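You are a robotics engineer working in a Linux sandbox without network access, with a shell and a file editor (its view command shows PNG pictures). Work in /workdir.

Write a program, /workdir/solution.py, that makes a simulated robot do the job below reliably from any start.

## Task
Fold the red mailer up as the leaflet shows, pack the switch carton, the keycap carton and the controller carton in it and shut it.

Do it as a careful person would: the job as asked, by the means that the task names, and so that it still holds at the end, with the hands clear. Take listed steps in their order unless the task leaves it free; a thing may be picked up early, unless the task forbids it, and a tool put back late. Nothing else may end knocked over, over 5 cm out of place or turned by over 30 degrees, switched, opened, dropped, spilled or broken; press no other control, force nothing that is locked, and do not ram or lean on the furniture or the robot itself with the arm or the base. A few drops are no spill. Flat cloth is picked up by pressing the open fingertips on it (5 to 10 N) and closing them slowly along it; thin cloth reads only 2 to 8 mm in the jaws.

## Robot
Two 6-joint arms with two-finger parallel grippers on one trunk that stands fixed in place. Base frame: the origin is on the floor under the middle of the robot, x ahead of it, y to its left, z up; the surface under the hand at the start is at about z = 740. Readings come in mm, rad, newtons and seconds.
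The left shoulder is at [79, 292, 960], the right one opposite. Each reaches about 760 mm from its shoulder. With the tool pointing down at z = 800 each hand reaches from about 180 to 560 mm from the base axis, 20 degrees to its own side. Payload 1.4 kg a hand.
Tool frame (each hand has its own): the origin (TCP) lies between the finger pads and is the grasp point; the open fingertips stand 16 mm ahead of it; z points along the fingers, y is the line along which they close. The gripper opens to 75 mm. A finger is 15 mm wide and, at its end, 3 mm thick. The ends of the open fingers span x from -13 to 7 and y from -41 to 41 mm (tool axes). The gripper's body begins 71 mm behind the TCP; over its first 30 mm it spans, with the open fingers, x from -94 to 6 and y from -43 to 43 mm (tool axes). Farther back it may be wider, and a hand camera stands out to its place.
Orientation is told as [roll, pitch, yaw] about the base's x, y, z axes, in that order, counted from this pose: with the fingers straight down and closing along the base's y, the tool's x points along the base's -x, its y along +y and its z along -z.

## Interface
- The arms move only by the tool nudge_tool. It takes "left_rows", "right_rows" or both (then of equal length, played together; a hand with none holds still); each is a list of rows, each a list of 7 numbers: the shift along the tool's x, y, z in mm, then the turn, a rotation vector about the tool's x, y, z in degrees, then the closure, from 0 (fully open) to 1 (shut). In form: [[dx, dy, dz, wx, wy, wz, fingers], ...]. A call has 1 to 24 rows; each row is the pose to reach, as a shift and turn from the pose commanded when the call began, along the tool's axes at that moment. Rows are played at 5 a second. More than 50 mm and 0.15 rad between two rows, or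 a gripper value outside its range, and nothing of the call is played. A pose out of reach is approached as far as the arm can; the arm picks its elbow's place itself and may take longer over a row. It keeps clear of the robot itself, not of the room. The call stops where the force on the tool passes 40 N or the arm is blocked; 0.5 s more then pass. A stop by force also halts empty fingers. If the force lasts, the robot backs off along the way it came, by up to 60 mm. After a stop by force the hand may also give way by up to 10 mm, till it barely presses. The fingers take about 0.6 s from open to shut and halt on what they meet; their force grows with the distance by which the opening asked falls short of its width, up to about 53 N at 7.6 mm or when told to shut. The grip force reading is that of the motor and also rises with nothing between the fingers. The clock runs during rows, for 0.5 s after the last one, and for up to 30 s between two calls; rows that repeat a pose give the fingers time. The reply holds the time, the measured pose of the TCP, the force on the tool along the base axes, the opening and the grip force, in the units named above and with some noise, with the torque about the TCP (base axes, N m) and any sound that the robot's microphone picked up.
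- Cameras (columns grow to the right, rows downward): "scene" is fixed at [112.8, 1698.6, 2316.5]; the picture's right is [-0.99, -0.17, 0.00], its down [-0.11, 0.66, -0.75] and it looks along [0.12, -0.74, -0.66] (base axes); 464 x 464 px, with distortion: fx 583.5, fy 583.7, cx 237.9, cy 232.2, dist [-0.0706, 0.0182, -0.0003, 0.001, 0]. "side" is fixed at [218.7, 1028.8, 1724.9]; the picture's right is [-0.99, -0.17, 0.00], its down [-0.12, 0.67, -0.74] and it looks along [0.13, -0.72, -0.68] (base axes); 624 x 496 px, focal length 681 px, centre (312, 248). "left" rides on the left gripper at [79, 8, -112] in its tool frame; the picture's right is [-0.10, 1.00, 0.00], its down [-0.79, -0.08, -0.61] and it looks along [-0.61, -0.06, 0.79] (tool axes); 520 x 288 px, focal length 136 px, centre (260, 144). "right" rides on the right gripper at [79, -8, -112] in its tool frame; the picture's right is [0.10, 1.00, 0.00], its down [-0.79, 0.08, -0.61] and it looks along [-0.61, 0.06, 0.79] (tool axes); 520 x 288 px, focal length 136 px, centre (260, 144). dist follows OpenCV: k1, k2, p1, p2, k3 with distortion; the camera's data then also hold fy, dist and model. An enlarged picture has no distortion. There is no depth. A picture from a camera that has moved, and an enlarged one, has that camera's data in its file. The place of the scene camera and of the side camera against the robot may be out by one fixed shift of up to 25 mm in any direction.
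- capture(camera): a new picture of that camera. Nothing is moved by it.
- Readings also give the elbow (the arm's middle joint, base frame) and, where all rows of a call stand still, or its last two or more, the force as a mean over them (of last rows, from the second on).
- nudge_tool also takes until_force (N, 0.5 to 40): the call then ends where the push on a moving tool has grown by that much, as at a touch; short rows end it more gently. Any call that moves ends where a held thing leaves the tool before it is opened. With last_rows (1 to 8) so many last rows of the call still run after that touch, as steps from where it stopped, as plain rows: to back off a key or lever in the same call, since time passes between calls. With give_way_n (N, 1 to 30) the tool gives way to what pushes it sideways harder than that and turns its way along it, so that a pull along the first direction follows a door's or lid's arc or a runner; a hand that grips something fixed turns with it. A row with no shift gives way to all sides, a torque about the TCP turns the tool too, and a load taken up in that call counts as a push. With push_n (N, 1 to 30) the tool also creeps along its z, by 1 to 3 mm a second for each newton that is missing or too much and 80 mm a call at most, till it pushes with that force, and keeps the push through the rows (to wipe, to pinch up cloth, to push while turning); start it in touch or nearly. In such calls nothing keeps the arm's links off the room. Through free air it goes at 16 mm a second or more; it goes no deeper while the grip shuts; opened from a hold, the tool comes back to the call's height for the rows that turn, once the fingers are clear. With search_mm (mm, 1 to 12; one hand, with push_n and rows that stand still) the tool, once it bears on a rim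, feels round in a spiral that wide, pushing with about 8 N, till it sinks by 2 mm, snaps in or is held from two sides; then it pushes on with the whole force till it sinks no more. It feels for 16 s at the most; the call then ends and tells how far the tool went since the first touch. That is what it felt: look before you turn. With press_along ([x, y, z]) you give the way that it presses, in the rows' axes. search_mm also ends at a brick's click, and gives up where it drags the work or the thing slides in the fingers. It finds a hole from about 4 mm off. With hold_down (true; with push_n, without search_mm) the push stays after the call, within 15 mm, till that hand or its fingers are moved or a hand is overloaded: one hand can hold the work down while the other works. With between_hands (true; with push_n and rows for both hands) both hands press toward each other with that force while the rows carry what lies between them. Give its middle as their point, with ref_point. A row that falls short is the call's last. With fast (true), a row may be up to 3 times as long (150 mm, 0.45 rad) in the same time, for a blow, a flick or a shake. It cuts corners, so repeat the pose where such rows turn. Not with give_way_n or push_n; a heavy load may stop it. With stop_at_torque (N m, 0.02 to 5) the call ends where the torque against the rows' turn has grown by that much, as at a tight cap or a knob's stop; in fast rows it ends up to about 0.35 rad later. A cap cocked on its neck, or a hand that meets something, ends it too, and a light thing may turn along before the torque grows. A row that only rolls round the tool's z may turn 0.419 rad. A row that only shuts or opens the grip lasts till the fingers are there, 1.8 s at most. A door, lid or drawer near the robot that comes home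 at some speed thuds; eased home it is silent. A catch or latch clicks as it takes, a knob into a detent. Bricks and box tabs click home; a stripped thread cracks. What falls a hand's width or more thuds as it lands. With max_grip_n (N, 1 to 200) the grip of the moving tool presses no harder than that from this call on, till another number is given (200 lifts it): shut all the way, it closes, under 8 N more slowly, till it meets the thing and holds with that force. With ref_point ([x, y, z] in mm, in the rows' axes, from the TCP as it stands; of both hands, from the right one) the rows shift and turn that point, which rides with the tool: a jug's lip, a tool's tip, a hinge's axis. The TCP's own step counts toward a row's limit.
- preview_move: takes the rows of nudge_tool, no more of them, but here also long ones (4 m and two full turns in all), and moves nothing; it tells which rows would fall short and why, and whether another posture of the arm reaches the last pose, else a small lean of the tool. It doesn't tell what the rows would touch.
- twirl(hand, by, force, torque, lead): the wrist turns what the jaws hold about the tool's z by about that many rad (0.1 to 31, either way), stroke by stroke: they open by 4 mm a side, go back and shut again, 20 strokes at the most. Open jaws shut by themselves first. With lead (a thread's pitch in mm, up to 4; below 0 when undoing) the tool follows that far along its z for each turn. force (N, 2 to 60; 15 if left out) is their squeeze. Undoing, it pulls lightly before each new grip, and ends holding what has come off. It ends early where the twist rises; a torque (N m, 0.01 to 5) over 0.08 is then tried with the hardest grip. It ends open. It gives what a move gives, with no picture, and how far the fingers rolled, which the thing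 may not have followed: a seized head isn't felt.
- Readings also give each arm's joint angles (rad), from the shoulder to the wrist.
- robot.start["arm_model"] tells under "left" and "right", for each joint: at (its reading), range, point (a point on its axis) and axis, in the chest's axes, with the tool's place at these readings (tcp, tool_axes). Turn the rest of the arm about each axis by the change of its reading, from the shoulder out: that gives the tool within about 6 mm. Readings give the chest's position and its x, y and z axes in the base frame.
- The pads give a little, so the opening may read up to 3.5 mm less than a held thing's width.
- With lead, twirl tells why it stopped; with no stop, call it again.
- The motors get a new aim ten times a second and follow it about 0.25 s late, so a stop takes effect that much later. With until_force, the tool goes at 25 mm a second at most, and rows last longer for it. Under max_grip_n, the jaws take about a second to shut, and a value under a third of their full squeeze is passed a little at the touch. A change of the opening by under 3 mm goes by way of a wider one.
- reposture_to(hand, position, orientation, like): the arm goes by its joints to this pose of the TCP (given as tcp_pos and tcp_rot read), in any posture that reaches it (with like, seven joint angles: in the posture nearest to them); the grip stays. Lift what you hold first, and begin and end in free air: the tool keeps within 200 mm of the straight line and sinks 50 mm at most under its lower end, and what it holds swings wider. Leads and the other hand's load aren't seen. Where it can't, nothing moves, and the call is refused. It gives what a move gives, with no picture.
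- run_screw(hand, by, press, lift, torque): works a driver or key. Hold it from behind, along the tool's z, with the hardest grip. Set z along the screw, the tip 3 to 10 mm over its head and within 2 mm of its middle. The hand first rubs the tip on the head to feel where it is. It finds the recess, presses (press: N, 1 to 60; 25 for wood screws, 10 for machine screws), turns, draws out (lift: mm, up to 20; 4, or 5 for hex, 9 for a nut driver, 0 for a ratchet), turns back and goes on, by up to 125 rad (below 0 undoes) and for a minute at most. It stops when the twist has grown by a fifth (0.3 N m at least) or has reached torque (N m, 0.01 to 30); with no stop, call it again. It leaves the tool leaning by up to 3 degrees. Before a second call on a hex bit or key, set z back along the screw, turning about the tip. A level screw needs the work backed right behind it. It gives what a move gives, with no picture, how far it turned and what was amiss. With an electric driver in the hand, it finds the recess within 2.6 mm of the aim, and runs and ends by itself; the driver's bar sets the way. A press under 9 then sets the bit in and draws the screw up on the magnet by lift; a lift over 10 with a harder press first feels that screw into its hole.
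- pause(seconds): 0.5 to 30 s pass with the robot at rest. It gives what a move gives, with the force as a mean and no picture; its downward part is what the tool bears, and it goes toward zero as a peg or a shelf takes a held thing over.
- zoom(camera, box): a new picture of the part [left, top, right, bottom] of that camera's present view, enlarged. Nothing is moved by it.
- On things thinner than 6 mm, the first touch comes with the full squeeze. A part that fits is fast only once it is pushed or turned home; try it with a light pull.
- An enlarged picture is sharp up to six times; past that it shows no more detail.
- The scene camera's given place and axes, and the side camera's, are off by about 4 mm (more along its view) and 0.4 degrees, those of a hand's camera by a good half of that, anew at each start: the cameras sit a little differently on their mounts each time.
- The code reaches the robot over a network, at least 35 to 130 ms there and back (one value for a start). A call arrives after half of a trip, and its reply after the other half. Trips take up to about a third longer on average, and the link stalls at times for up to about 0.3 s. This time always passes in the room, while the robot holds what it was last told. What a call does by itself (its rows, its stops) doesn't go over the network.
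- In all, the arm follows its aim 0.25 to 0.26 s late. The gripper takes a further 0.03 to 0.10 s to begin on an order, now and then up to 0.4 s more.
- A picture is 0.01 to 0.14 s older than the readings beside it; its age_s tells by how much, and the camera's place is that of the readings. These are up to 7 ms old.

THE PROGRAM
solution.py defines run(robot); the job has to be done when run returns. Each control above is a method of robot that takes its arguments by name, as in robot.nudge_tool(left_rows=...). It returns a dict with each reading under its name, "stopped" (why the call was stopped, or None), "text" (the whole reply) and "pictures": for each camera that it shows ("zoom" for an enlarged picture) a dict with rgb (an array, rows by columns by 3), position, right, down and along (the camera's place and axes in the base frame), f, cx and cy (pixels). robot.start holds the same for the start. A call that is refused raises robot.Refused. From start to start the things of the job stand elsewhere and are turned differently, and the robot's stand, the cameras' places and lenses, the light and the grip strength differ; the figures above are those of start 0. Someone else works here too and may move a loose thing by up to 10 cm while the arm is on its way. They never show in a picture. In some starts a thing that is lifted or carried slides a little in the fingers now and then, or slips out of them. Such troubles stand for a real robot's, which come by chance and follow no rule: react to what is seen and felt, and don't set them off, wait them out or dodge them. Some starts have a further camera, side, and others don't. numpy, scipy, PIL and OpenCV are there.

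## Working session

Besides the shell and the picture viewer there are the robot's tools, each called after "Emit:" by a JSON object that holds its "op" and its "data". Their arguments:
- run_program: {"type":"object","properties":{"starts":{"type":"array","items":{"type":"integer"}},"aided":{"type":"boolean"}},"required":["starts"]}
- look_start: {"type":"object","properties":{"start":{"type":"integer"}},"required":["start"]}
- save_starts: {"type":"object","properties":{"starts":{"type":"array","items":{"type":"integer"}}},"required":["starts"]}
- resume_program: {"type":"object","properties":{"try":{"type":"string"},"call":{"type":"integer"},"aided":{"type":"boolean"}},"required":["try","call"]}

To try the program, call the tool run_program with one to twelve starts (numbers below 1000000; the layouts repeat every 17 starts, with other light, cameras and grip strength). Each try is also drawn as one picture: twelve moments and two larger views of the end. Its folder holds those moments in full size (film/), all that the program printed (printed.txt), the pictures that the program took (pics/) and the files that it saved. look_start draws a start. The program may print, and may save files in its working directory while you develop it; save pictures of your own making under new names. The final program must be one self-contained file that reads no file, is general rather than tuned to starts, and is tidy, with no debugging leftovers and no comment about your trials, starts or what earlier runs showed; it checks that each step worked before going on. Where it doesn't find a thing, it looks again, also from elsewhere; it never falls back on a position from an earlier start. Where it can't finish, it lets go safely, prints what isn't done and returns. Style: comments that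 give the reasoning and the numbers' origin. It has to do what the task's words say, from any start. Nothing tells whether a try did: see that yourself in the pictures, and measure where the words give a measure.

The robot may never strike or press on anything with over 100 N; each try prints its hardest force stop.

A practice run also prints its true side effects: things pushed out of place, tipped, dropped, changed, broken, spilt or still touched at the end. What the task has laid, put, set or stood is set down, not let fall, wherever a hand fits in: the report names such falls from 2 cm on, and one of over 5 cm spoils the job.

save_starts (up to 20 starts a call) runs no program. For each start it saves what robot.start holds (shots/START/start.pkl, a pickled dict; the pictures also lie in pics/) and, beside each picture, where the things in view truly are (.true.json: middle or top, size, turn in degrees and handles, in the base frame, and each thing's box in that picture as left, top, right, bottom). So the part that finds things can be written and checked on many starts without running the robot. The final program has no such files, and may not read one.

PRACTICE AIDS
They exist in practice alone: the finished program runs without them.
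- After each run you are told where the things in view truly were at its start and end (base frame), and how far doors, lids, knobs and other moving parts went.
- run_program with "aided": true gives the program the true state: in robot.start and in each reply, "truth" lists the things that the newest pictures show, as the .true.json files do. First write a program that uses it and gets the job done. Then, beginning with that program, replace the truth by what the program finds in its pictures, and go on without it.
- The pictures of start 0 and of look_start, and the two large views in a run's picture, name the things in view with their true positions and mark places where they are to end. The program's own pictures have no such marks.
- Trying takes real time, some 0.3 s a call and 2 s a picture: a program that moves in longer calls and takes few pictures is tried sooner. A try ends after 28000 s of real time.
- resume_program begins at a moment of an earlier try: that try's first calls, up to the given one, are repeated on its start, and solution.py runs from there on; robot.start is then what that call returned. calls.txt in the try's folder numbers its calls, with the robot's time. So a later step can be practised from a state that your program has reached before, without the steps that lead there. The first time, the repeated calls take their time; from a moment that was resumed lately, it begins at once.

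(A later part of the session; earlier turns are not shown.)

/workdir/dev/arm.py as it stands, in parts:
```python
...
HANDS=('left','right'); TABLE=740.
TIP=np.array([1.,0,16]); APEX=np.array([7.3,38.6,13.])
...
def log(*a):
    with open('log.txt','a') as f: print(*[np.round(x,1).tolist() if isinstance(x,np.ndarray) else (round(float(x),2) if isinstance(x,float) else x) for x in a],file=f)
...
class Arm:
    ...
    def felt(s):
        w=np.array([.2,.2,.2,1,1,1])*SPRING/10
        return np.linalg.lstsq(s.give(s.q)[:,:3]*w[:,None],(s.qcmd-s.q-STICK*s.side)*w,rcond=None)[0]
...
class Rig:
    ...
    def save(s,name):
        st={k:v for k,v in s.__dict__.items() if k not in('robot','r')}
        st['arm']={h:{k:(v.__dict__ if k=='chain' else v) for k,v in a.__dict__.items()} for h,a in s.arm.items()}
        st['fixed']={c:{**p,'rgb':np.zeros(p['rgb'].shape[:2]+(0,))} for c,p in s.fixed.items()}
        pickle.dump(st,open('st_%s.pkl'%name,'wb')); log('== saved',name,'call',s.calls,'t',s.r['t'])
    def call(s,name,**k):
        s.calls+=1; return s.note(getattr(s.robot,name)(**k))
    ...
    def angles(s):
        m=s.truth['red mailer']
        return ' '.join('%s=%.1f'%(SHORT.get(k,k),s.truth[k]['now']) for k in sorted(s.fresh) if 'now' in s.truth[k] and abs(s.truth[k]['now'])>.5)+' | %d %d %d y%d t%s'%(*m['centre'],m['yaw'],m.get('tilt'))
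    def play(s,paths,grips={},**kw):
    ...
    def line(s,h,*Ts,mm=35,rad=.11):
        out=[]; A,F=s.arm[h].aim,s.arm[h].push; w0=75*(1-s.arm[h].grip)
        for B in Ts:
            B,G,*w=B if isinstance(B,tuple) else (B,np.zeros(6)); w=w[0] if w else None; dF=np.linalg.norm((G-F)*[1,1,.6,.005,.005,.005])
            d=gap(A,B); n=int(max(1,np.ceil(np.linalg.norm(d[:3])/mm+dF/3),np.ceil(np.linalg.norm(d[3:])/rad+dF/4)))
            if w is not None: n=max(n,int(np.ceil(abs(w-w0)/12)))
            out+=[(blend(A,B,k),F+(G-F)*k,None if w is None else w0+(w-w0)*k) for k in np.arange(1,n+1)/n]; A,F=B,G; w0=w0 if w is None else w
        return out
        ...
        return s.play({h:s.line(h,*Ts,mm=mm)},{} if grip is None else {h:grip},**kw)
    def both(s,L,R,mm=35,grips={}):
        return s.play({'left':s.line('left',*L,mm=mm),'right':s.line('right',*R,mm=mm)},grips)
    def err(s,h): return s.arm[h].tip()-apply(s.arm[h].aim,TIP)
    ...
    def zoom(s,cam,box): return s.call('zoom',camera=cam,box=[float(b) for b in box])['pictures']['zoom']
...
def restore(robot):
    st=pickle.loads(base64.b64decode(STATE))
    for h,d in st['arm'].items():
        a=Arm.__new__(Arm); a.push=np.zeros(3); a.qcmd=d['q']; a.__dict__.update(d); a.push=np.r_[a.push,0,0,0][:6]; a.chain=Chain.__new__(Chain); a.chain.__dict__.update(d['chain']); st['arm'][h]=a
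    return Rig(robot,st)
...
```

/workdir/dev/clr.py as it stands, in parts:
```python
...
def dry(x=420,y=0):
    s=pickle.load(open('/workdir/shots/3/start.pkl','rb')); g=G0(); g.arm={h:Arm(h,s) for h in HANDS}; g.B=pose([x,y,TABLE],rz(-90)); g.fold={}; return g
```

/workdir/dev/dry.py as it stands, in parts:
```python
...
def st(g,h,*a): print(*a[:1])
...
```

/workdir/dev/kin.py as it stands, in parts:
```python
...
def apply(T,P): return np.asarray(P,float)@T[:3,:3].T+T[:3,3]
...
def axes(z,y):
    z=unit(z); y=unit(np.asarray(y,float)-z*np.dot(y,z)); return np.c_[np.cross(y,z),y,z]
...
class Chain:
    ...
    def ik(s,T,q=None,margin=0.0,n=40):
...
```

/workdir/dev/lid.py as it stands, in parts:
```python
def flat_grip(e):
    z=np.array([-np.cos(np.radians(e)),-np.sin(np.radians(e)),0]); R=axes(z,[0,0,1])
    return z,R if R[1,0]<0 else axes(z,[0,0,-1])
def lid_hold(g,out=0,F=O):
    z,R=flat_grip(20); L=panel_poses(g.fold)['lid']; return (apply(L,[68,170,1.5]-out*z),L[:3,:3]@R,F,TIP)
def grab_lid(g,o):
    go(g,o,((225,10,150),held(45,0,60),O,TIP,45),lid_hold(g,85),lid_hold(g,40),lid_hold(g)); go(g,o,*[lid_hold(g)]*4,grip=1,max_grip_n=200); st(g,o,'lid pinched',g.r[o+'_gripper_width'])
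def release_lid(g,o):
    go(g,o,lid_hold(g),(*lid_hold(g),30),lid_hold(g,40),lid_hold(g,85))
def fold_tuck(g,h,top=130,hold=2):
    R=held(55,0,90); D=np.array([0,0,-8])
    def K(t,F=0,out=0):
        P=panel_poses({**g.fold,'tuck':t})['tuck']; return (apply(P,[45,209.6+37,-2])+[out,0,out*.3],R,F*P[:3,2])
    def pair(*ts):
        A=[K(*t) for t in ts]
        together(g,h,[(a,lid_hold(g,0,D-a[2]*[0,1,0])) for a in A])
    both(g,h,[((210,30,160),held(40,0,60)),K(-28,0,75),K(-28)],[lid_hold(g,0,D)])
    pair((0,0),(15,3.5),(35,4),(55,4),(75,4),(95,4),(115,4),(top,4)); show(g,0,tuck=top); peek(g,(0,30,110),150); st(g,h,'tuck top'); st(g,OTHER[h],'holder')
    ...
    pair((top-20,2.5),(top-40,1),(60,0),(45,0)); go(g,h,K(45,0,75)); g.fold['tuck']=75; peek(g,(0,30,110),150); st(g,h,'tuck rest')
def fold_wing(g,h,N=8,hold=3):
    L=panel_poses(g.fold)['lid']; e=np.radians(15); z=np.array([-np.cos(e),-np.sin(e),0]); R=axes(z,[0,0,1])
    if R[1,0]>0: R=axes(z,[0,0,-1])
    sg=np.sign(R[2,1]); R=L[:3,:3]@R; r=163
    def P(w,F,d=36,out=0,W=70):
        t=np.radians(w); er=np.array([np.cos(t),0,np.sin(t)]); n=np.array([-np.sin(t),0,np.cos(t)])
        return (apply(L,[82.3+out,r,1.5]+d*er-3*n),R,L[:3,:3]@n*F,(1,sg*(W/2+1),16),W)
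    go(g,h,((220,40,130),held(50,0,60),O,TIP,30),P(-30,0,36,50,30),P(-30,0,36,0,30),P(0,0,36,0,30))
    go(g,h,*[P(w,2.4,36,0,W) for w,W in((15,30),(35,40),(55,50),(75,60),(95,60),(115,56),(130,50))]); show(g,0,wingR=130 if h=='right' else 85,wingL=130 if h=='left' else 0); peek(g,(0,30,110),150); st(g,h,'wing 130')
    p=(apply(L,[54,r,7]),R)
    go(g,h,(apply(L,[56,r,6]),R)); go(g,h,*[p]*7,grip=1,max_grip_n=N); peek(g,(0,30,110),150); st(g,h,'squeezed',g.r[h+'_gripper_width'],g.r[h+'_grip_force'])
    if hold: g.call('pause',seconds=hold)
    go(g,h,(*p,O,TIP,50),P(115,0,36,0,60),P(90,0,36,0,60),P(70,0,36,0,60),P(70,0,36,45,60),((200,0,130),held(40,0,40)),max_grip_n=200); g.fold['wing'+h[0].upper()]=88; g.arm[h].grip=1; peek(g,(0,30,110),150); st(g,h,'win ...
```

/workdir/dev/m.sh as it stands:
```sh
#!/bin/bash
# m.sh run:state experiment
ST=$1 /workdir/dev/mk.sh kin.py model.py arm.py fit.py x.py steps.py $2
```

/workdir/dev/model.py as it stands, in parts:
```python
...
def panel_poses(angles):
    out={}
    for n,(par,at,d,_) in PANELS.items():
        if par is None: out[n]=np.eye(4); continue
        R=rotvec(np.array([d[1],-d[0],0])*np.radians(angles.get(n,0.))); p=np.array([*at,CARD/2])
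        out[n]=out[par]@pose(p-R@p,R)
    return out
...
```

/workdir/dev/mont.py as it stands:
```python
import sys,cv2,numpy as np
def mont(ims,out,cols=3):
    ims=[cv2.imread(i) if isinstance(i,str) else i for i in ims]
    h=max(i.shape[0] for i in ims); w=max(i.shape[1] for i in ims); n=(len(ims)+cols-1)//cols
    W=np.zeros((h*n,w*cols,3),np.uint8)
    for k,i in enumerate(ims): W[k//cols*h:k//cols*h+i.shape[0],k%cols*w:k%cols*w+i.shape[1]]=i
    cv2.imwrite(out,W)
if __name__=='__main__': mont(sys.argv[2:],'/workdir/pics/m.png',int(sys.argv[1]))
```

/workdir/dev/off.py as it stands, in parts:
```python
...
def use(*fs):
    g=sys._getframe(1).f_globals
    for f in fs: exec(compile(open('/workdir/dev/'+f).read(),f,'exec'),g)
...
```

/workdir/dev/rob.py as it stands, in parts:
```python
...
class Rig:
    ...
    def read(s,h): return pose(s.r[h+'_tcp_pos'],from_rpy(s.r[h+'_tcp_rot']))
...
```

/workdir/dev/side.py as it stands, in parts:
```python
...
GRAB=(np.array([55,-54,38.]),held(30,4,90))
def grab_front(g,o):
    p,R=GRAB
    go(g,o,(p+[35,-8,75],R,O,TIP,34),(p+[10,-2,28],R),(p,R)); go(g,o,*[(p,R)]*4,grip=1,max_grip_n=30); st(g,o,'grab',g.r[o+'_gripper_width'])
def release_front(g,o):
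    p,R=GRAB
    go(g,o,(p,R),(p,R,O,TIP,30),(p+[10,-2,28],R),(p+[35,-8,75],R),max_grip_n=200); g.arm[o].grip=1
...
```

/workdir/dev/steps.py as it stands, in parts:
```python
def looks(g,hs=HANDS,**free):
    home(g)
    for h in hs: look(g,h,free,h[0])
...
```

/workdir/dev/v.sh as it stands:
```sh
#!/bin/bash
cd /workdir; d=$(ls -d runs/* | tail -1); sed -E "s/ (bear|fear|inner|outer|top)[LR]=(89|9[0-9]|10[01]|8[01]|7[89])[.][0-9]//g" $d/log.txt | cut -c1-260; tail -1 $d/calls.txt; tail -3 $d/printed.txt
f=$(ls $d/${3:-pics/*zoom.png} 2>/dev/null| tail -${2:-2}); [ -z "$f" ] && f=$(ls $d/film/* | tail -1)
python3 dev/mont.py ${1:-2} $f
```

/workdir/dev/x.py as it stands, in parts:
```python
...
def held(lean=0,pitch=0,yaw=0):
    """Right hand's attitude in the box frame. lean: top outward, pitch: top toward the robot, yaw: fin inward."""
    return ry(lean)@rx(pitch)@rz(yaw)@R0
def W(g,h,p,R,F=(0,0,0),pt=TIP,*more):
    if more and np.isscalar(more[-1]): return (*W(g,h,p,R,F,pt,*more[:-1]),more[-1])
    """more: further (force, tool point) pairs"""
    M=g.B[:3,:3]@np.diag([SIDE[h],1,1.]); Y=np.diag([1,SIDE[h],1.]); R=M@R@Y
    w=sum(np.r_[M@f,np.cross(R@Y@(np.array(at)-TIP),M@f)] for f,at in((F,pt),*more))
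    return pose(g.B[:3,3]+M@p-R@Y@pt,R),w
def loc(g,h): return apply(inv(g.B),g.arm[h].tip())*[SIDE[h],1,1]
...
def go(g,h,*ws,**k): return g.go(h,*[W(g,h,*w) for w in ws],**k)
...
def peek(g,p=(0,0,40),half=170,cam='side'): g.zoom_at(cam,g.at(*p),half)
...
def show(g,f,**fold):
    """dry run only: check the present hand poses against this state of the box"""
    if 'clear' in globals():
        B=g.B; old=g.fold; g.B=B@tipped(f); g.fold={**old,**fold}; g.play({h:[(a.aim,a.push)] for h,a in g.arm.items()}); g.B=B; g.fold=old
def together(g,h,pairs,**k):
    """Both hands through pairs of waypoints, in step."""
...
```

View /workdir/pics/m.png

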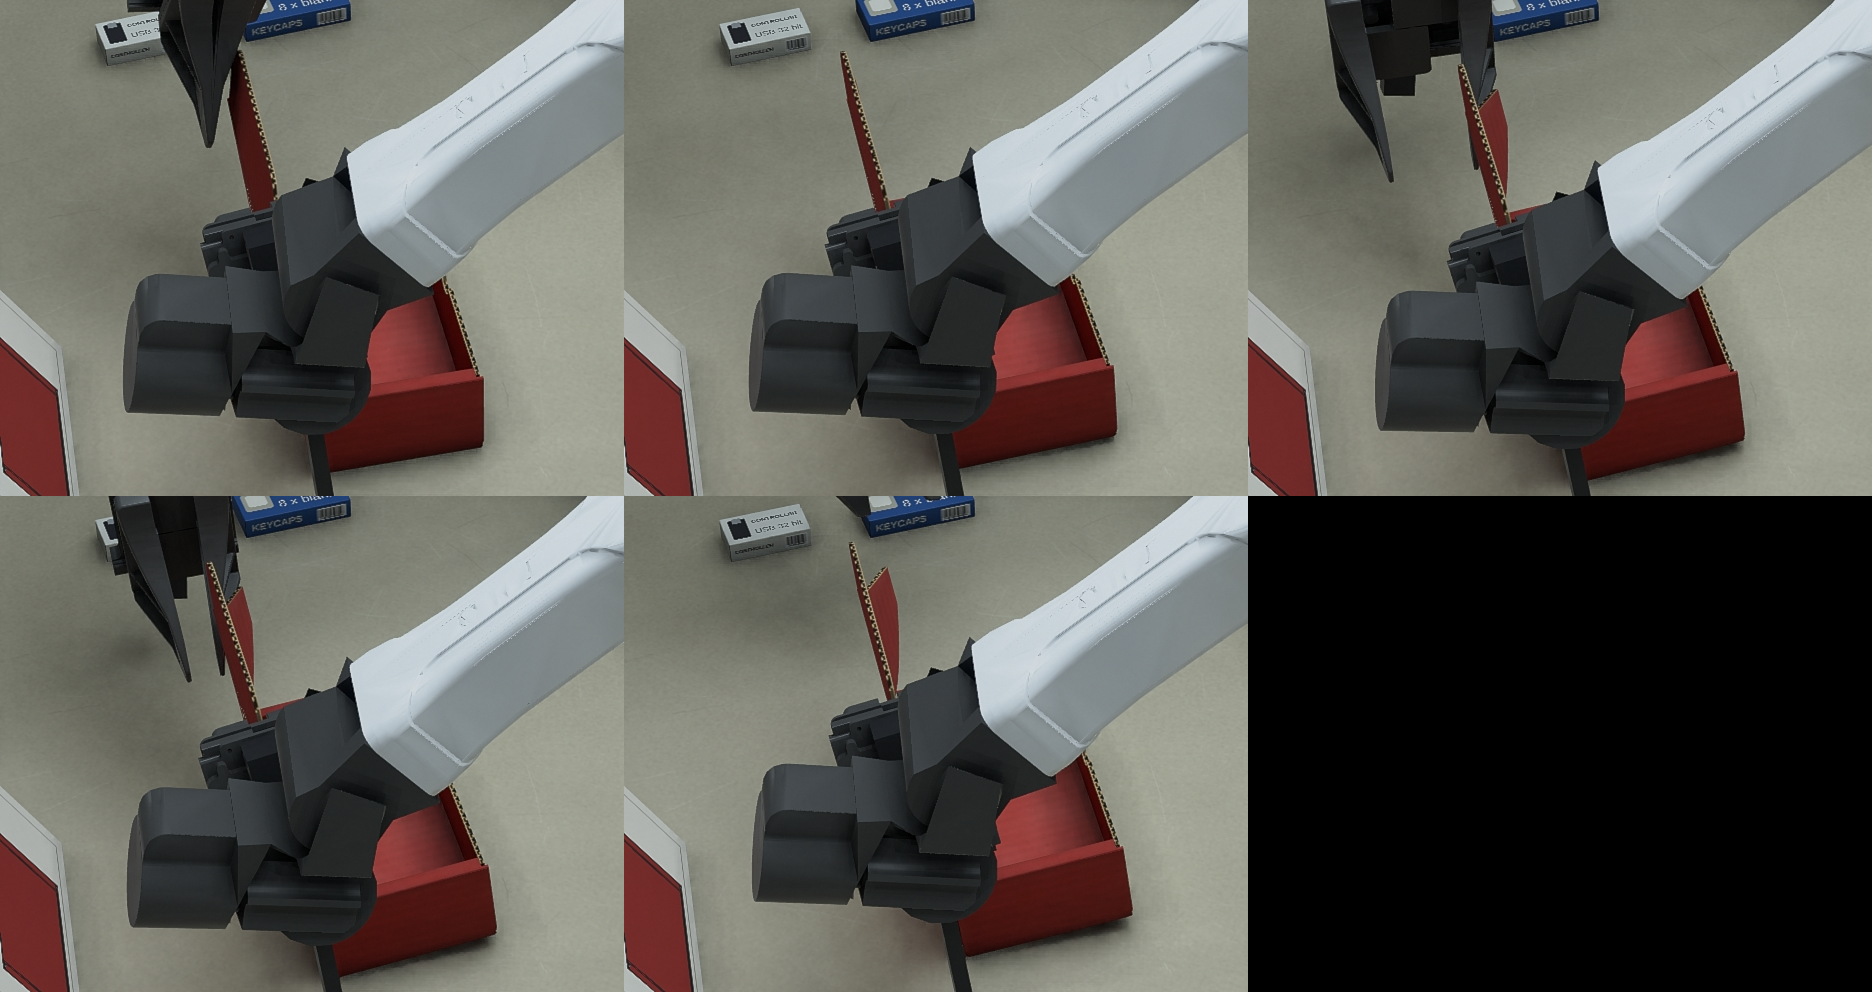

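```bash
cd /workdir/dev; python3 - <<'E'
s=open('lid.py').read()
s='''def flat_grip(e):
    z=np.array([-np.cos(np.radians(e)),-np.sin(np.radians(e)),0]); R=axes(z,[0,0,1])
    return z,R if R[1,0]<0 else axes(z,[0,0,-1])
def follow(g,o,nominal):
    """The box is in hand o, which took it with the fingertip at the pose 'nominal' of the box."""
    pass
def fold_tuck(g,h,top=108,e=35,hold=2):
    z,R=flat_grip(e)
    def K(t,lid=0,out=0,F=0):
        P=panel_poses({**g.fold,'tuck':t,'lid':lid})['tuck']
        return (apply(P,[52,226,1.5]-out*z),P[:3,:3]@R,(0,F,0),TIP)
    go(g,h,((200,20,190),held(40,0,60),O,TIP,45),K(0,0,75),K(0,0,35),K(0)); go(g,h,*[K(0)]*4,grip=1,max_grip_n=30); st(g,h,'tuck pinched',g.r[h+'_gripper_width'])
    go(g,h,*[K(t,-12*t/top,0,min(2.5,t/10)) for t in np.linspace(0,top,7)[1:]]); show(g,0,tuck=top,lid=-12); peek(g,(0,30,110),150); st(g,h,'tuck top')
    if hold: g.call('pause',seconds=hold)
    t=top*.58
    go(g,h,K((top+t)/2,-6,0,1),K(t),(*K(t),35),K(t,0,35),K(t,0,70),max_grip_n=200); g.fold['tuck']=t; peek(g,(0,30,110),150); st(g,h,'tuck rest')
'''+s[s.index('def fold_wing'):]
s=s.replace('''    go(g,h,*[P(w,2.4,36,0,W) for w,W in((15,30),(35,40),(55,50),(75,60),(95,60),(115,56),(130,50))]);''','''    for w,W in((15,30),(35,40),(55,50),(75,60),(95,60),(115,56),(130,50)): go(g,h,P(w,3,36,0,W)); g.zoom(h,[160,60,360,200]); st(g,h,w,g.B[:3,:3].T@g.err(h))
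   ''')
open('lid.py','w').write(s)
E
cat > e27.py <<'E'
def run(robot):
    g=restore(robot); g.fold.update(front=90,back=83); grab_front(g,'left'); p,R=GRAB; go(g,'left',(p,R,(0,0,-18)))
    fold_tuck(g,'right'); g.save('tuck'); fold_wing(g,'right'); release_front(g,'left'); looks(g,back=5,lid=8,tuck=10,wingR=10); g.save('wingR')
E
python3 dry.py 60:sides side.py lid.py e27.py | grep -v fin-.ear
```

```text
   [4 rows] l.fin-front 0@0
grab
   [4 rows] l.fin-front 0@0
   [4 rows] r.fin-tuck 1@0
tuck pinchedTraceback (most recent call last):
  File "/workdir/dev/dry.py", line 52, in <module>
    run(R_)
    ~~~^^^^
  File "e27.py", line 3, in run
    import base64
        ^^^^^^^^^
  File "lid.py", line 13, in fold_tuck
    LINK=('m5','wrist','fore')
        ^^^^^^^^^^^^^^^^^^^^^^
  File "x.py", line 15, in go
    n=max(len(p) for p in paths.values()); worst={}; PP={k:inv(s.B@P) for k,P in panel_poses(s.fold).items()}
                            ^^^^^^^^^^^^^^^^^^^^^^^^^^^^^^^^^^^^
  File "arm.py", line 99, in go
  File "/workdir/dev/dry.py", line 22, in play
    a.cmd=a.command(T,F); a.q=a.qaim.copy(); d=gap(old,a.cmd)
          ~~~~~~~~~^^^^^
  File "arm.py", line 38, in command
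    for (q,Y,t),(_,Y2,_) in zip(A['right'],C['right']):
                                                 ^^^^^^
Stop: unreachable
```

```bash
cd /workdir/dev; cat > a13.py <<'E'
from off import *
use('kin.py','model.py','arm.py','fit.py','x.py','steps.py','clr.py')
for x,y in((430,0),(460,0),(460,50),(485,0)):
  g=dry(x,y); h='right'; a=g.arm[h]
  for e in(15,25,35,45):
        z=np.array([-np.cos(np.radians(e)),-np.sin(np.radians(e)),0]); R=axes(z,[0,0,1])
        if R[1,0]>0: R=axes(z,[0,0,-1])
        out=[]; q=a.chain.at
        for t,lid in((0,0),(50,-5),(95,-12),(110,-15),(120,-25)):
            P=panel_poses(dict(back=83,lid=lid,tuck=t))['tuck']; T=W(g,h,apply(P,[52,226,1.5]),P[:3,:3]@R)[0]; q,err=a.chain.ik(T,q,n=80)
            out.append('%s%s'%(np.degrees(q[3:]).round().astype(int).tolist(),'' if err<1 else '!%d'%err))
        print(x,y,e,*out)
E
python3 a13.py
```

```text
430 0 15 [26, 17, -52] [-28, 25, -66] [-72, 28, -83] [-85, 28, -89] [-83, 28, -89]
430 0 25 [45, 26, -61] [-19, 37, -69] [-73, 42, -84] [-88, 42, -89] [-87, 41, -89]
430 0 35 [57, 36, -64] [-12, 49, -70] [-73, 57, -84] [-88, 57, -89]!14 [-88, 56, -89]!7
430 0 45 [69, 46, -64] [-5, 62, -69] [-72, 72, -83] [-88, 73, -89]!20 [-88, 71, -89]!13
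460 0 15 [33, 17, -54] [-23, 24, -67] [-67, 27, -84] [-79, 27, -89] [-77, 27, -89]
460 0 25 [53, 26, -63] [-15, 36, -70] [-68, 40, -84] [-83, 41, -89] [-81, 40, -89]
460 0 35 [67, 36, -65] [-8, 48, -71] [-68, 55, -84] [-85, 55, -89] [-84, 54, -89]
460 0 45 [87, 45, -66] [88, 58, -72]!469 [88, 74, -80]!536 [88, 75, -92]!550 [88, 66, -94]!545
460 50 15 [16, 20, -40] [-29, 30, -61] [-67, 34, -82] [-77, 34, -89] [-75, 33, -89]
460 50 25 [42, 28, -51] [-19, 41, -65] [-67, 47, -83] [-80, 48, -89] [-78, 47, -89]
460 50 35 [62, 37, -57] [-11, 53, -66] [-66, 62, -83] [-82, 62, -89] [-80, 61, -89]
460 50 45 [74, 47, -59]!10 [-3, 66, -66] [-64, 77, -82] [-82, 77, -89] [-81, 76, -89]
485 0 15 [40, 17, -56] [-19, 23, -68] [-63, 26, -84] [-75, 26, -89] [-73, 26, -89]
485 0 25 [62, 26, -64] [-11, 35, -71] [-64, 40, -84] [-78, 40, -89] [-77, 39, -89]
485 0 35 [84, 36, -66]!5 [88, 46, -74]!465 [88, 54, -85]!530 [88, 52, -94]!540 [88, 48, -92]!538
485 0 45 [76, 45, -66]!20 [0, 60, -71] [-64, 68, -84] [-82, 69, -89] [-81, 68, -89]
```

```bash
cd /workdir/dev; sed -i 's/top=108,e=35/top=105,e=22/; s/-12\*t\/top/-18*(t\/top)**2/; s/lid=-12/lid=-18/; s/\[52,226,1.5\]/[55,228,1.5]/' lid.py; python3 dry.py 60:sides side.py lid.py e27.py | grep -v fin-.ear; ./m.sh 60:sides "side.py lid.py e27.py"
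```

```text
   [4 rows] l.fin-front 0@0
grab
   [4 rows] l.fin-front 0@0
   [4 rows] r.fin-tuck 1@0
tuck pinched
   [18 rows] r.fin-tuck -1@6, r.fin-lid -1@15, r.fin-wingR -1@17
   [1 rows] l.fin-front 0@0, r.fin-tuck -2@0
tuck top
   [12 rows] r.fin-lid -1@0, r.fin-tuck -1@0, r.fin-wingR 2@0
tuck rest
save tuck t+ 18.8
   [2 rows] r.fin-wingR 0@0
15
35
55
75
95
115
130
   [1 rows] l.fin-front 0@0
wing 130
   [7 rows] r.fin-lid -1@0, r.fin-wingR -1@0, r.rail-wingR 8@0
squeezed
   [19 rows] r.fin-lid -1@0, r.fin-wingR -1@0, r.rail-wingR 8@0
wing rest
   [10 rows] l.fin-front -1@4
save wingR t+ 42.19999999999999
```

```bash
cd /workdir/dev; sed -i 's/\[55,228,1.5\]/[57,234,1.5]/; s/(\*K(t),35),K(t,0,35)/(*K(t),22),K(t,0,35)/' lid.py; python3 dry.py 60:sides side.py lid.py e27.py | grep -v fin-.ear | sed -n 5,11p; ./m.sh 60:sides "side.py lid.py e27.py"
```

```text
tuck pinched
   [18 rows] r.fin-tuck -1@0, r.fin-lid -1@16, r.fin-wingR -1@17
   [1 rows] l.fin-front 0@0, r.fin-tuck -1@0
tuck top
   [10 rows] r.fin-lid 2@0, r.fin-tuck 0@0
tuck rest
save tuck t+ 18.6
```

Emit:
{"op": "resume_program", "data": {"try": "060_start3", "call": 242, "aided": true}}

```text
start 3: the program ran to its end; ended at 557 s after 36 calls; force stops 0; side effects: none; picture: runs/062_start3/film.png
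truly, at the start (base frame, mm): red mailer middle [313.0, 25.0, 741.0], turned -89.0 degrees; switch carton middle [493.0, 246.0, 749.0], turned -125.0 degrees; red mailer inside top [317.0, 25.0, 743.0], turned -89.0 degrees; keycap carton middle [352.0, -318.0, 748.0], turned -103.0 degrees; controller carton middle [471.0, -212.0, 748.0], turned -173.0 degrees; red mailer right inner wall middle [317.0, -161.0, 741.0], turned to -0.0 degrees (shut 90.0, open 0.0); red mailer right wall top middle [316.0, -130.0, 741.0], turned to -0.0 degrees (shut 90.0, open 0.0); red mailer right outer wall middle [316.0, -97.0, 741.0], turned to -0.0 degrees (shut 90.0, open 0.0); red mailer right back ear middle [394.0, -85.0, 741.0], turned to 0.0 degrees (shut 90.0, open 0.0); red mailer right front ear middle [236.0, -89.0, 741.0], turned to -0.0 degrees (shut 90.0, open 0.0); red mailer left front ear middle [231.0, 135.0, 741.0], turned to -0.0 degrees (shut 90.0, open 0.0); red mailer front wall middle [232.0, 23.0, 741.0], turned to 0.0 degrees (shut 90.0, open 0.0); red mailer right lid wing middle [475.0, -74.0, 741.0], turned to 0.0 degrees (shut 90.0, open 0.0); red mailer left outer wall middle [309.0, 147.0, 741.0], turned to -0.0 degrees (shut 90.0, open 0.0); red mailer left wall top middle [309.0, 180.0, 741.0], turned to -0.0 degrees (shut 90.0, open 0.0); red mailer left inner wall middle [308.0, 211.0, 741.0], turned to -0.0 degrees (shut 90.0, open 0.0)
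truly, at the end (base frame, mm): red mailer middle [424.0, -7.0, 741.0], turned -92.0 degrees; switch carton middle [425.0, 371.0, 749.0], turned 180.0 degrees; red mailer inside top [428.0, -7.0, 743.0], turned -92.0 degrees; keycap carton middle [367.0, -370.0, 748.0], turned -180.0 degrees; controller carton middle [479.0, -371.0, 748.0], turned -180.0 degrees; red mailer right wall top middle [420.0, -97.0, 800.0], turned to 80.4 degrees (shut 90.0, open 0.0); red mailer right front ear middle [392.0, -96.0, 769.0], turned to 89.5 degrees (shut 90.0, open 0.0); red mailer left wall top middle [427.0, 83.0, 800.0], turned to 78.6 degrees (shut 90.0, open 0.0); red mailer right outer wall middle [420.0, -101.0, 771.0], turned to 89.6 degrees (shut 90.0, open 0.0); red mailer right lid wing middle [465.0, -112.0, 850.0], turned to 8.6 degrees (shut 90.0, open 0.0); red mailer right inner wall middle [421.0, -94.0, 772.0], turned to 98.8 degrees (shut 90.0, open 0.0); red mailer left outer wall middle [427.0, 86.0, 771.0], turned to 89.6 degrees (shut 90.0, open 0.0); red mailer left inner wall middle [427.0, 79.0, 773.0], turned to 100.6 degrees (shut 90.0, open 0.0); red mailer left lid wing middle [476.0, 94.0, 850.0], turned to -0.0 degrees (shut 90.0, open 0.0); red mailer front wall middle [373.0, -5.0, 770.0], turned to 91.3 degrees (shut 90.0, open 0.0); red mailer tuck flap middle [449.0, -8.0, 913.0], turned to 53.6 degrees (shut 90.0, open 0.0)
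truly, parts that move: red mailer right inner wall turns from 90 (shut) to 0 (open) degrees: -0 at the start, -0 to 98.8 on the way, 98.8 at the end; red mailer right wall top turns from 90 (shut) to 0 (open) degrees: -0 at the start, -0 to 80.5 on the way, 80.4 at the end; red mailer right outer wall turns from 90 (shut) to 0 (open) degrees: -0 at the start, -0 to 89.6 on the way, 89.6 at the end; red mailer right back ear turns from 90 (shut) to 0 (open) degrees: 0 at the start, 0 to 89.6 on the way, 89.4 at the end; red mailer right front ear turns from 90 (shut) to 0 (open) degrees: -0 at the start, -0 to 89.5 on the way, 89.5 at the end; red mailer left front ear turns from 90 (shut) to 0 (open) degrees: -0 at the start, -0 to -0 on the way, -0 at the end; red mailer front wall turns from 90 (shut) to 0 (open) degrees: 0 at the start, 0 to 91.3 on the way, 91.3 at the end; red mailer right lid wing turns from 90 (shut) to 0 (open) degrees: 0 at the start, 0 to 21.5 on the way, 8.6 at the end
```

```bash
cd /workdir; dev/v.sh 3 3
```

```text
grab 2.5 [55.2, -55.2, 35.4] F [0.4, -0.3, 1.5] back=83.3 front=90.0 | 429 -6 744 y-91 t3
tuck pinched 2.7 [57.9, 71.7, 184.0] F [-0.6, 0.1, -0.3] back=82.6 front=89.9 lid=-2.1 wingR=8.3 | 428 -6 744 y-91 t3
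tuck top [58.8, 76.8, 158.1] F [-1.9, 4.4, -0.7] back=82.0 front=86.9 lid=-10.7 wingR=8.3 tuck=98.7 | 429 -6 741 y-91 t0
tuck rest [121.4, 28.4, 188.6] F [-0.4, 0.5, -0.4] back=82.0 front=86.8 lid=1.4 wingR=8.3 tuck=54.5 | 429 -6 742 y-91 t0
== saved tuck call 252 t 524.9
15 [-1.5, -6.2, 0.6] [116.4, 67.2, 111.9] F [-1.2, -1.1, -0.3] back=82.4 front=87.7 wingR=21.1 | 429 -6 743 y-91 t1
35 [-1.8, -5.9, 0.6] [111.7, 60.7, 112.6] F [-1.3, -1.7, 0.0] back=88.6 front=88.4 lid=4.5 wingR=21.4 | 429 -6 743 y-91 t2
55 [-1.0, -0.7, 2.2] [104.4, 61.5, 114.7] F [-2.2, -1.6, -0.3] back=91.3 front=90.0 lid=5.0 wingR=20.0 | 429 -6 745 y-91 t4
75 [0.4, 4.9, 4.7] [94.9, 65.8, 117.3] F [-2.7, -1.5, -0.8] back=91.3 front=91.3 lid=6.0 wingR=17.5 | 428 -6 746 y-91 t5
95 [1.4, 10.3, 6.5] [83.5, 69.1, 119.3] F [-2.9, -1.4, -0.9] back=91.3 front=91.3 lid=6.9 wingR=13.4 | 429 -6 746 y-91 t5
115 [0.6, 10.7, 5.4] [70.4, 69.7, 118.2] F [-1.6, -1.0, -0.6] back=91.3 front=91.3 lid=5.9 wingR=17.7 | 429 -5 746 y-91 t5
130 [-0.3, 11.7, 6.8] [61.1, 72.1, 119.4] F [-1.1, -0.5, -0.5] back=91.3 front=91.3 lid=3.8 wingR=18.1 tuck=54.0 | 429 -5 746 y-91 t5
wing 130 [61.1, 72.1, 119.4] F [-1.1, -0.5, -0.5] back=91.3 front=91.3 lid=3.8 wingR=18.1 tuck=54.0 | 429 -5 746 y-91 t5
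squeezed 21.9 0.1 [56.8, 63.3, 115.5] F [-0.9, -0.8, -0.6] back=91.3 front=91.3 lid=3.5 wingR=13.6 tuck=54.0 | 429 -5 746 y-91 t5
wing rest [200.0, -0.4, 130.1] F [-0.1, 0.1, -0.0] back=91.3 front=91.3 lid=1.6 wingR=8.6 | 425 -8 745 y-93 t4
look l [429.3, -7.8] -92.1 {'back': 86, 'lid': 8, 'tuck': 53, 'wingR': 105} 217 0.59 0.3 T: front=91.3 wingR=8.6 tuck=53.6 | 424 -7 741 y-92 t0
look r [427.3, -4.4] -92.18 {'back': 87, 'lid': 7, 'tuck': 52, 'wingR': 105} 198 0.5 0.29 T: front=91.3 wingR=8.6 tuck=53.6 | 424 -7 741 y-92 t0
== saved wingR call 278 t 557.0
278 557.4 s capture
```

View /workdir/pics/m.png

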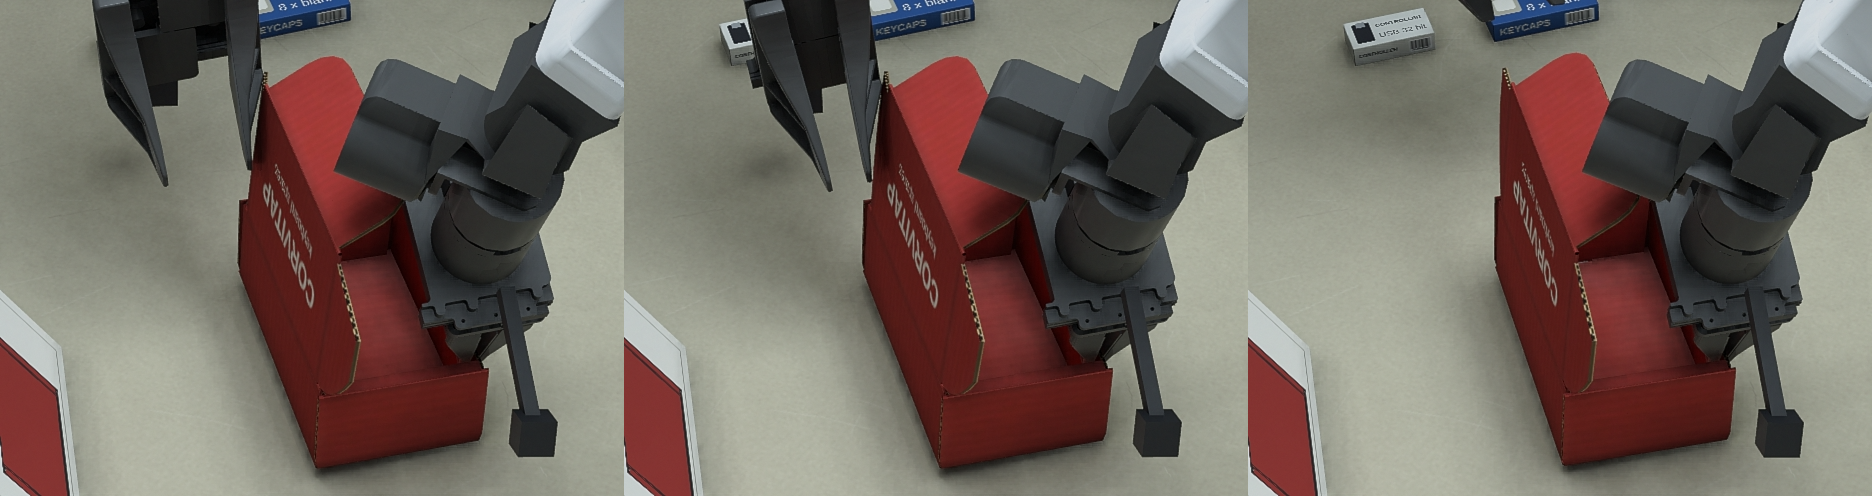

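```bash
cd /workdir/dev; python3 - <<'E'
s=open('lid.py').read()
s=s[:s.index('def fold_wing')]+'''def sym(g,*ws,**k): return both(g,'right',ws,ws,**k)
def jaws(g,v,N,n=4):
    return g.play({h:[(a.aim,a.push)]*n for h,a in g.arm.items()},{h:v for h in HANDS},max_grip_n=N)
def rp(g,tag): peek(g,(0,30,100),150); log(tag,loc(g,'left'),felt(g,'left'),g.r['left_gripper_width'],g.r['right_gripper_width']); st(g,'right','   ')
def turn_wings(g,top=98,e=38):
    z,R=flat_grip(e)
    def K(w,out=0,D=0):
        P=panel_poses({**g.fold,'wingR':w})['wingR']; return (apply(P,[104,166,1.5]-out*z),P[:3,:3]@R,(0,0,-D),TIP)
    sym(g,((200,10,160),held(35,0,60),O,TIP,45),K(4,65),K(4,30),K(4)); jaws(g,1,30); rp(g,'pinched')
    sym(g,*[K(w,0,2) for w in np.linspace(4,top,7)[1:]]); show(g,0,wingR=top,wingL=top); rp(g,'top')
    sym(g,K(75),K(54),(*K(54),24),K(54,35),K(54,60)); g.fold.update(wingR=54,wingL=54); rp(g,'rest')
def squeeze_wings(g,N=8,hold=2):
    L=panel_poses(g.fold)['lid']; z,R=flat_grip(20); sg=np.sign(R[2,1]); R=L[:3,:3]@R; r=160
    def P(w,F,d=34,out=0,W=64):
        t=np.radians(w); er=np.array([np.cos(t),0,np.sin(t)]); n=np.array([-np.sin(t),0,np.cos(t)])
        return (apply(L,[82.3+out,r,1.5]+d*er-2*n),R,(-F,0,0),(1,sg*(W/2+1),16),W)
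    sym(g,((180,20,140),held(50,10,70),O,TIP,60),P(50,0,30,25,50),P(54,0,30,0,50))
    sym(g,P(70,1.5,32,0,56),P(90,2.5),P(110,3),P(128,3,34,0,56)); show(g,0,wingR=130,wingL=130); rp(g,130)
    p=(apply(L,[55,r,5]),R,(-1.5,0,0),TIP)
    sym(g,(*p,36)); jaws(g,1,N,8); rp(g,'squeezed')
    if hold: g.call('pause',seconds=hold)
    sym(g,(*p,40),P(115,0),P(85,0),P(85,0,34,40),((200,0,130),held(40,0,40)),max_grip_n=200); g.fold.update(wingR=88,wingL=88); rp(g,'wing rest')
    for a in g.arm.values(): a.grip=1
'''
open('lid.py','w').write(s)
s=open('arm.py').read()
s=s.replace("def both(s,L,R,mm=35,grips={}):\n        return s.play({'left':s.line('left',*L,mm=mm),'right':s.line('right',*R,mm=mm)},grips)","def both(s,L,R,mm=35,grips={},**k):\n        return s.play({'left':s.line('left',*L,mm=mm),'right':s.line('right',*R,mm=mm)},grips,**k)")
open('arm.py','w').write(s)
E
cat > e27.py <<'E'
def run(robot):
    g=restore(robot); g.fold.update(front=90,back=83); turn_wings(g); g.save('w54'); squeeze_wings(g); looks(g,back=5,lid=8); peek(g,(0,30,100),150); log(g.angles()); g.save('wings')
E
python3 dry.py 60:sides side.py lid.py e27.py | grep -v fin-.ear;  ./m.sh 60:sides "side.py lid.py e27.py"
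```

```text
   [4 rows] l.fin-wingL 0@0, r.fin-wingR 0@0
   
   [18 rows] l.fin-wingL -1@0, r.fin-wingR -1@2, LINKS m5/m5 -14@17, hands -2@17, LINKS wrist/m5 25@17
   [1 rows] l.fin-wingL -1@0, r.fin-wingR -1@0, hands -2@0, LINKS m5/m5 -14@0, LINKS wrist/m5 25@0
   
   [12 rows] LINKS m5/m5 24@0, r.fin-wingR 2@9
   
save w54 t+ 12.5
   [4 rows] l.fin-wingL -1@1, r.fin-wingR -1@1
   
   [2 rows] l.fin-wingL -1@1, r.fin-wingR -1@1
   [8 rows] l.fin-lid 1@0, l.fin-tuck 3@0, l.fin-wingL -1@0, r.fin-lid 1@0, r.fin-tuck 3@0, r.fin-wingR -1@0
   
   [18 rows] l.fin-lid 0@0, l.fin-tuck 1@0, l.fin-wingL -1@4, r.fin-lid 0@0, r.fin-tuck 1@0, r.fin-wingR -1@4
   
save wings t+ 26.2
```

```bash
cd /workdir/dev; for e in 15 25; do sed -i -E "s/top=98,e=[0-9]+/top=98,e=$e/" lid.py; python3 dry.py 60:sides side.py lid.py e27.py 2>&1| grep -E "LINK|hands|j[1-6]|Stop|CMD"; echo; done
```

```text
   [18 rows] l.fin-wingL -1@0, r.fin-wingR -1@2, hands 3@17, LINKS m5/m5 -13@17
   [1 rows] l.fin-wingL -1@0, r.fin-wingR -1@0, hands 3@0, LINKS m5/m5 -13@0

   [18 rows] l.fin-wingL -1@0, r.fin-wingR -1@2, LINKS m5/m5 -17@17, hands -3@17, LINKS wrist/m5 24@17
   [1 rows] l.fin-wingL -1@0, r.fin-wingR -1@0, hands -3@0, LINKS m5/m5 -17@0, LINKS wrist/m5 24@0
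```

```bash
cd /workdir/dev; python3 - <<'E'
s=open('lid.py').read()
s=s.replace("top=98,e=25","top=105,e=35")
s=s.replace("sym(g,*[K(w,0,2) for w in np.linspace(4,top,7)[1:]]); show(g,0,wingR=top,wingL=top); rp(g,'top')\n    sym(g,K(75),K(54)","together(g,'right',[(K(a,0,2),K(b,0,2)) for a,b in((20,20),(37,37),(55,55),(72,55),(88,55),(top,55))]); rp(g,'R')\n    together(g,'right',[(K(a,0,2),K(b,0,2)) for a,b in((88,72),(72,88),(56,top))]); rp(g,'L')\n    together(g,'right',[(K(56),K(b)) for b in(88,72,56)])\n    sym(g,K(54)")
open('lid.py','w').write(s)
E
python3 dry.py 60:sides side.py lid.py e27.py 2>&1| grep -E "LINK|hands|j[1-6]|Stop|CMD|save"; ./m.sh 60:sides "side.py lid.py e27.py"
```

```text
save w54 t+ 15.400000000000002
save wings t+ 29.100000000000005
```

Emit:
{"op": "resume_program", "data": {"try": "060_start3", "call": 242, "aided": true}}

```text
start 3: the program ran to its end; ended at 540 s after 23 calls; force stops 0; side effects: none; picture: runs/063_start3/film.png
truly, at the start (base frame, mm): red mailer middle [313.0, 25.0, 741.0], turned -89.0 degrees; switch carton middle [493.0, 246.0, 749.0], turned -125.0 degrees; red mailer inside top [317.0, 25.0, 743.0], turned -89.0 degrees; keycap carton middle [352.0, -318.0, 748.0], turned -103.0 degrees; controller carton middle [471.0, -212.0, 748.0], turned -173.0 degrees; red mailer right inner wall middle [317.0, -161.0, 741.0], turned to -0.0 degrees (shut 90.0, open 0.0); red mailer right wall top middle [316.0, -130.0, 741.0], turned to -0.0 degrees (shut 90.0, open 0.0); red mailer right outer wall middle [316.0, -97.0, 741.0], turned to -0.0 degrees (shut 90.0, open 0.0); red mailer right back ear middle [394.0, -85.0, 741.0], turned to 0.0 degrees (shut 90.0, open 0.0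); red mailer right front ear middle [236.0, -89.0, 741.0], turned to -0.0 degrees (shut 90.0, open 0.0); red mailer left front ear middle [231.0, 135.0, 741.0], turned to -0.0 degrees (shut 90.0, open 0.0); red mailer front wall middle [232.0, 23.0, 741.0], turned to 0.0 degrees (shut 90.0, open 0.0); red mailer right lid wing middle [475.0, -74.0, 741.0], turned to 0.0 degrees (shut 90.0, open 0.0); red mailer left outer wall middle [309.0, 147.0, 741.0], turned to -0.0 degrees (shut 90.0, open 0.0); red mailer left wall top middle [309.0, 180.0, 741.0], turned to -0.0 degrees (shut 90.0, open 0.0); red mailer left inner wall middle [308.0, 211.0, 741.0], turned to -0.0 degrees (shut 90.0, open 0.0)
truly, at the end (base frame, mm): red mailer middle [425.0, -54.0, 741.0], turned -79.0 degrees; switch carton middle [425.0, 371.0, 749.0], turned 180.0 degrees; red mailer inside top [429.0, -53.0, 743.0], turned -79.0 degrees; keycap carton middle [367.0, -370.0, 748.0], turned -180.0 degrees; controller carton middle [479.0, -371.0, 748.0], turned -180.0 degrees; red mailer right front ear middle [414.0, -148.0, 769.0], turned to 89.5 degrees (shut 90.0, open 0.0); red mailer right wall top middle [442.0, -142.0, 800.0], turned to 80.5 degrees (shut 90.0, open 0.0); red mailer front wall middle [375.0, -63.0, 770.0], turned to 91.0 degrees (shut 90.0, open 0.0); red mailer right inner wall middle [442.0, -138.0, 772.0], turned to 98.7 degrees (shut 90.0, open 0.0); red mailer right outer wall middle [443.0, -145.0, 771.0], turned to 89.6 degrees (shut 90.0, open 0.0); red mailer right lid wing middle [487.0, -135.0, 851.0], turned to 62.3 degrees (shut 90.0, open 0.0); red mailer left wall top middle [408.0, 35.0, 800.0], turned to 78.6 degrees (shut 90.0, open 0.0);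 red mailer left lid wing middle [452.0, 46.0, 851.0], turned to 60.3 degrees (shut 90.0, open 0.0); red mailer left outer wall middle [407.0, 38.0, 771.0], turned to 89.6 degrees (shut 90.0, open 0.0); red mailer left inner wall middle [409.0, 31.0, 773.0], turned to 100.6 degrees (shut 90.0, open 0.0); red mailer left back ear middle [440.0, 41.0, 771.0], turned to 89.4 degrees (shut 90.0, open 0.0)
truly, parts that move: red mailer right inner wall turns from 90 (shut) to 0 (open) degrees: -0 at the start, -0 to 98.7 on the way, 98.7 at the end; red mailer right wall top turns from 90 (shut) to 0 (open) degrees: -0 at the start, -0 to 80.5 on the way, 80.5 at the end; red mailer right outer wall turns from 90 (shut) to 0 (open) degrees: -0 at the start, -0 to 89.6 on the way, 89.6 at the end; red mailer right back ear turns from 90 (shut) to 0 (open) degrees: 0 at the start, 0 to 0 on the way, 0 at the end; red mailer right front ear turns from 90 (shut) to 0 (open) degrees: -0 at the start, -0 to 89.5 on the way, 89.5 at the end; red mailer left front ear turns from 90 (shut) to 0 (open) degrees: -0 at the start, -0 to -0 on the way, -0 at the end; red mailer front wall turns from 90 (shut) to 0 (open) degrees: 0 at the start, 0 to 91 on the way, 91 at the end; red mailer right lid wing turns from 90 (shut) to 0 (open) degrees: 0 at the start, 0 to 104.7 on the way, 62.3 at the end
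```

```bash
cd /workdir; dev/v.sh 3 6
```

```text
pinched [102.7, 60.7, 111.5] [0.8, -0.1, 1.1] 2.6 2.2
    [104.8, 60.7, 110.6] F [0.6, -0.2, 1.2] wingL=3.5 lid=1.3 wingR=4.9 tuck=-0.8 | 426 -6 743 y-93 t1
R [94.1, 42.8, 113.7] [0.2, 0.2, -1.6] 2.6 2.2
    [78.0, 41.0, 112.8] F [-0.0, -0.5, -0.9] wingL=53.9 wingR=104.7 tuck=-0.8 | 427 -6 742 y-93 t0
L [76.1, 40.4, 114.3] [0.3, 0.4, -1.6] 2.6 2.2
    [97.1, 43.7, 112.7] F [0.1, -0.5, -1.2] wingL=104.3 lid=0.6 wingR=55.9 tuck=-0.8 | 427 -5 742 y-93 t0
rest [123.1, 10.8, 155.5] [0.3, -0.2, 0.2] 24.3 24.2
    [124.2, 10.8, 155.9] F [-0.2, 0.1, -0.3] wingL=52.5 wingR=53.0 tuck=-0.8 | 429 -5 741 y-94 t0
== saved w54 call 252 t 518.5
130 [55.4, 61.7, 110.8] [-0.3, -0.4, 0.5] 55.5 56.3
    [56.0, 60.4, 110.8] F [-0.2, -0.1, 0.5] back=83.3 wingL=77.0 lid=0.6 wingR=73.5 tuck=-0.8 | 447 -46 741 y-90 t0
squeezed [51.3, 58.2, 112.3] [-1.1, 0.5, -0.1] 0.0 40.5
    [52.1, 57.3, 112.1] F [-0.6, 0.1, -0.3] back=83.3 wingL=60.3 lid=0.9 wingR=79.6 tuck=-0.8 | 434 -48 742 y-85 t0
wing rest [200.6, 0.0, 130.0] [-0.1, -0.0, -0.1] 64.2 63.8
    [199.6, -1.2, 130.9] F [-0.1, 0.1, -0.3] front=91.0 wingL=60.3 lid=0.8 wingR=62.3 tuck=-0.8 | 425 -54 741 y-79 t0
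look l [430.8, -56.9] -79.22 {'back': 87, 'lid': -4} 276 0.7 0.25 T: back=83.4 front=91.0 wingL=60.3 lid=0.8 wingR=62.3 | 425 -54 741 y-79 t0
look r [428.8, -52.8] -79.12 {'back': 87, 'lid': -2} 231 0.57 0.29 T: back=83.4 front=91.0 wingL=60.3 lid=0.8 wingR=62.3 | 425 -54 741 y-79 t0
front=91.0 wingL=60.3 wingR=62.3 | 425 -54 741 y-79 t0
== saved wings call 265 t 539.3
265 539.9 s zoom
```

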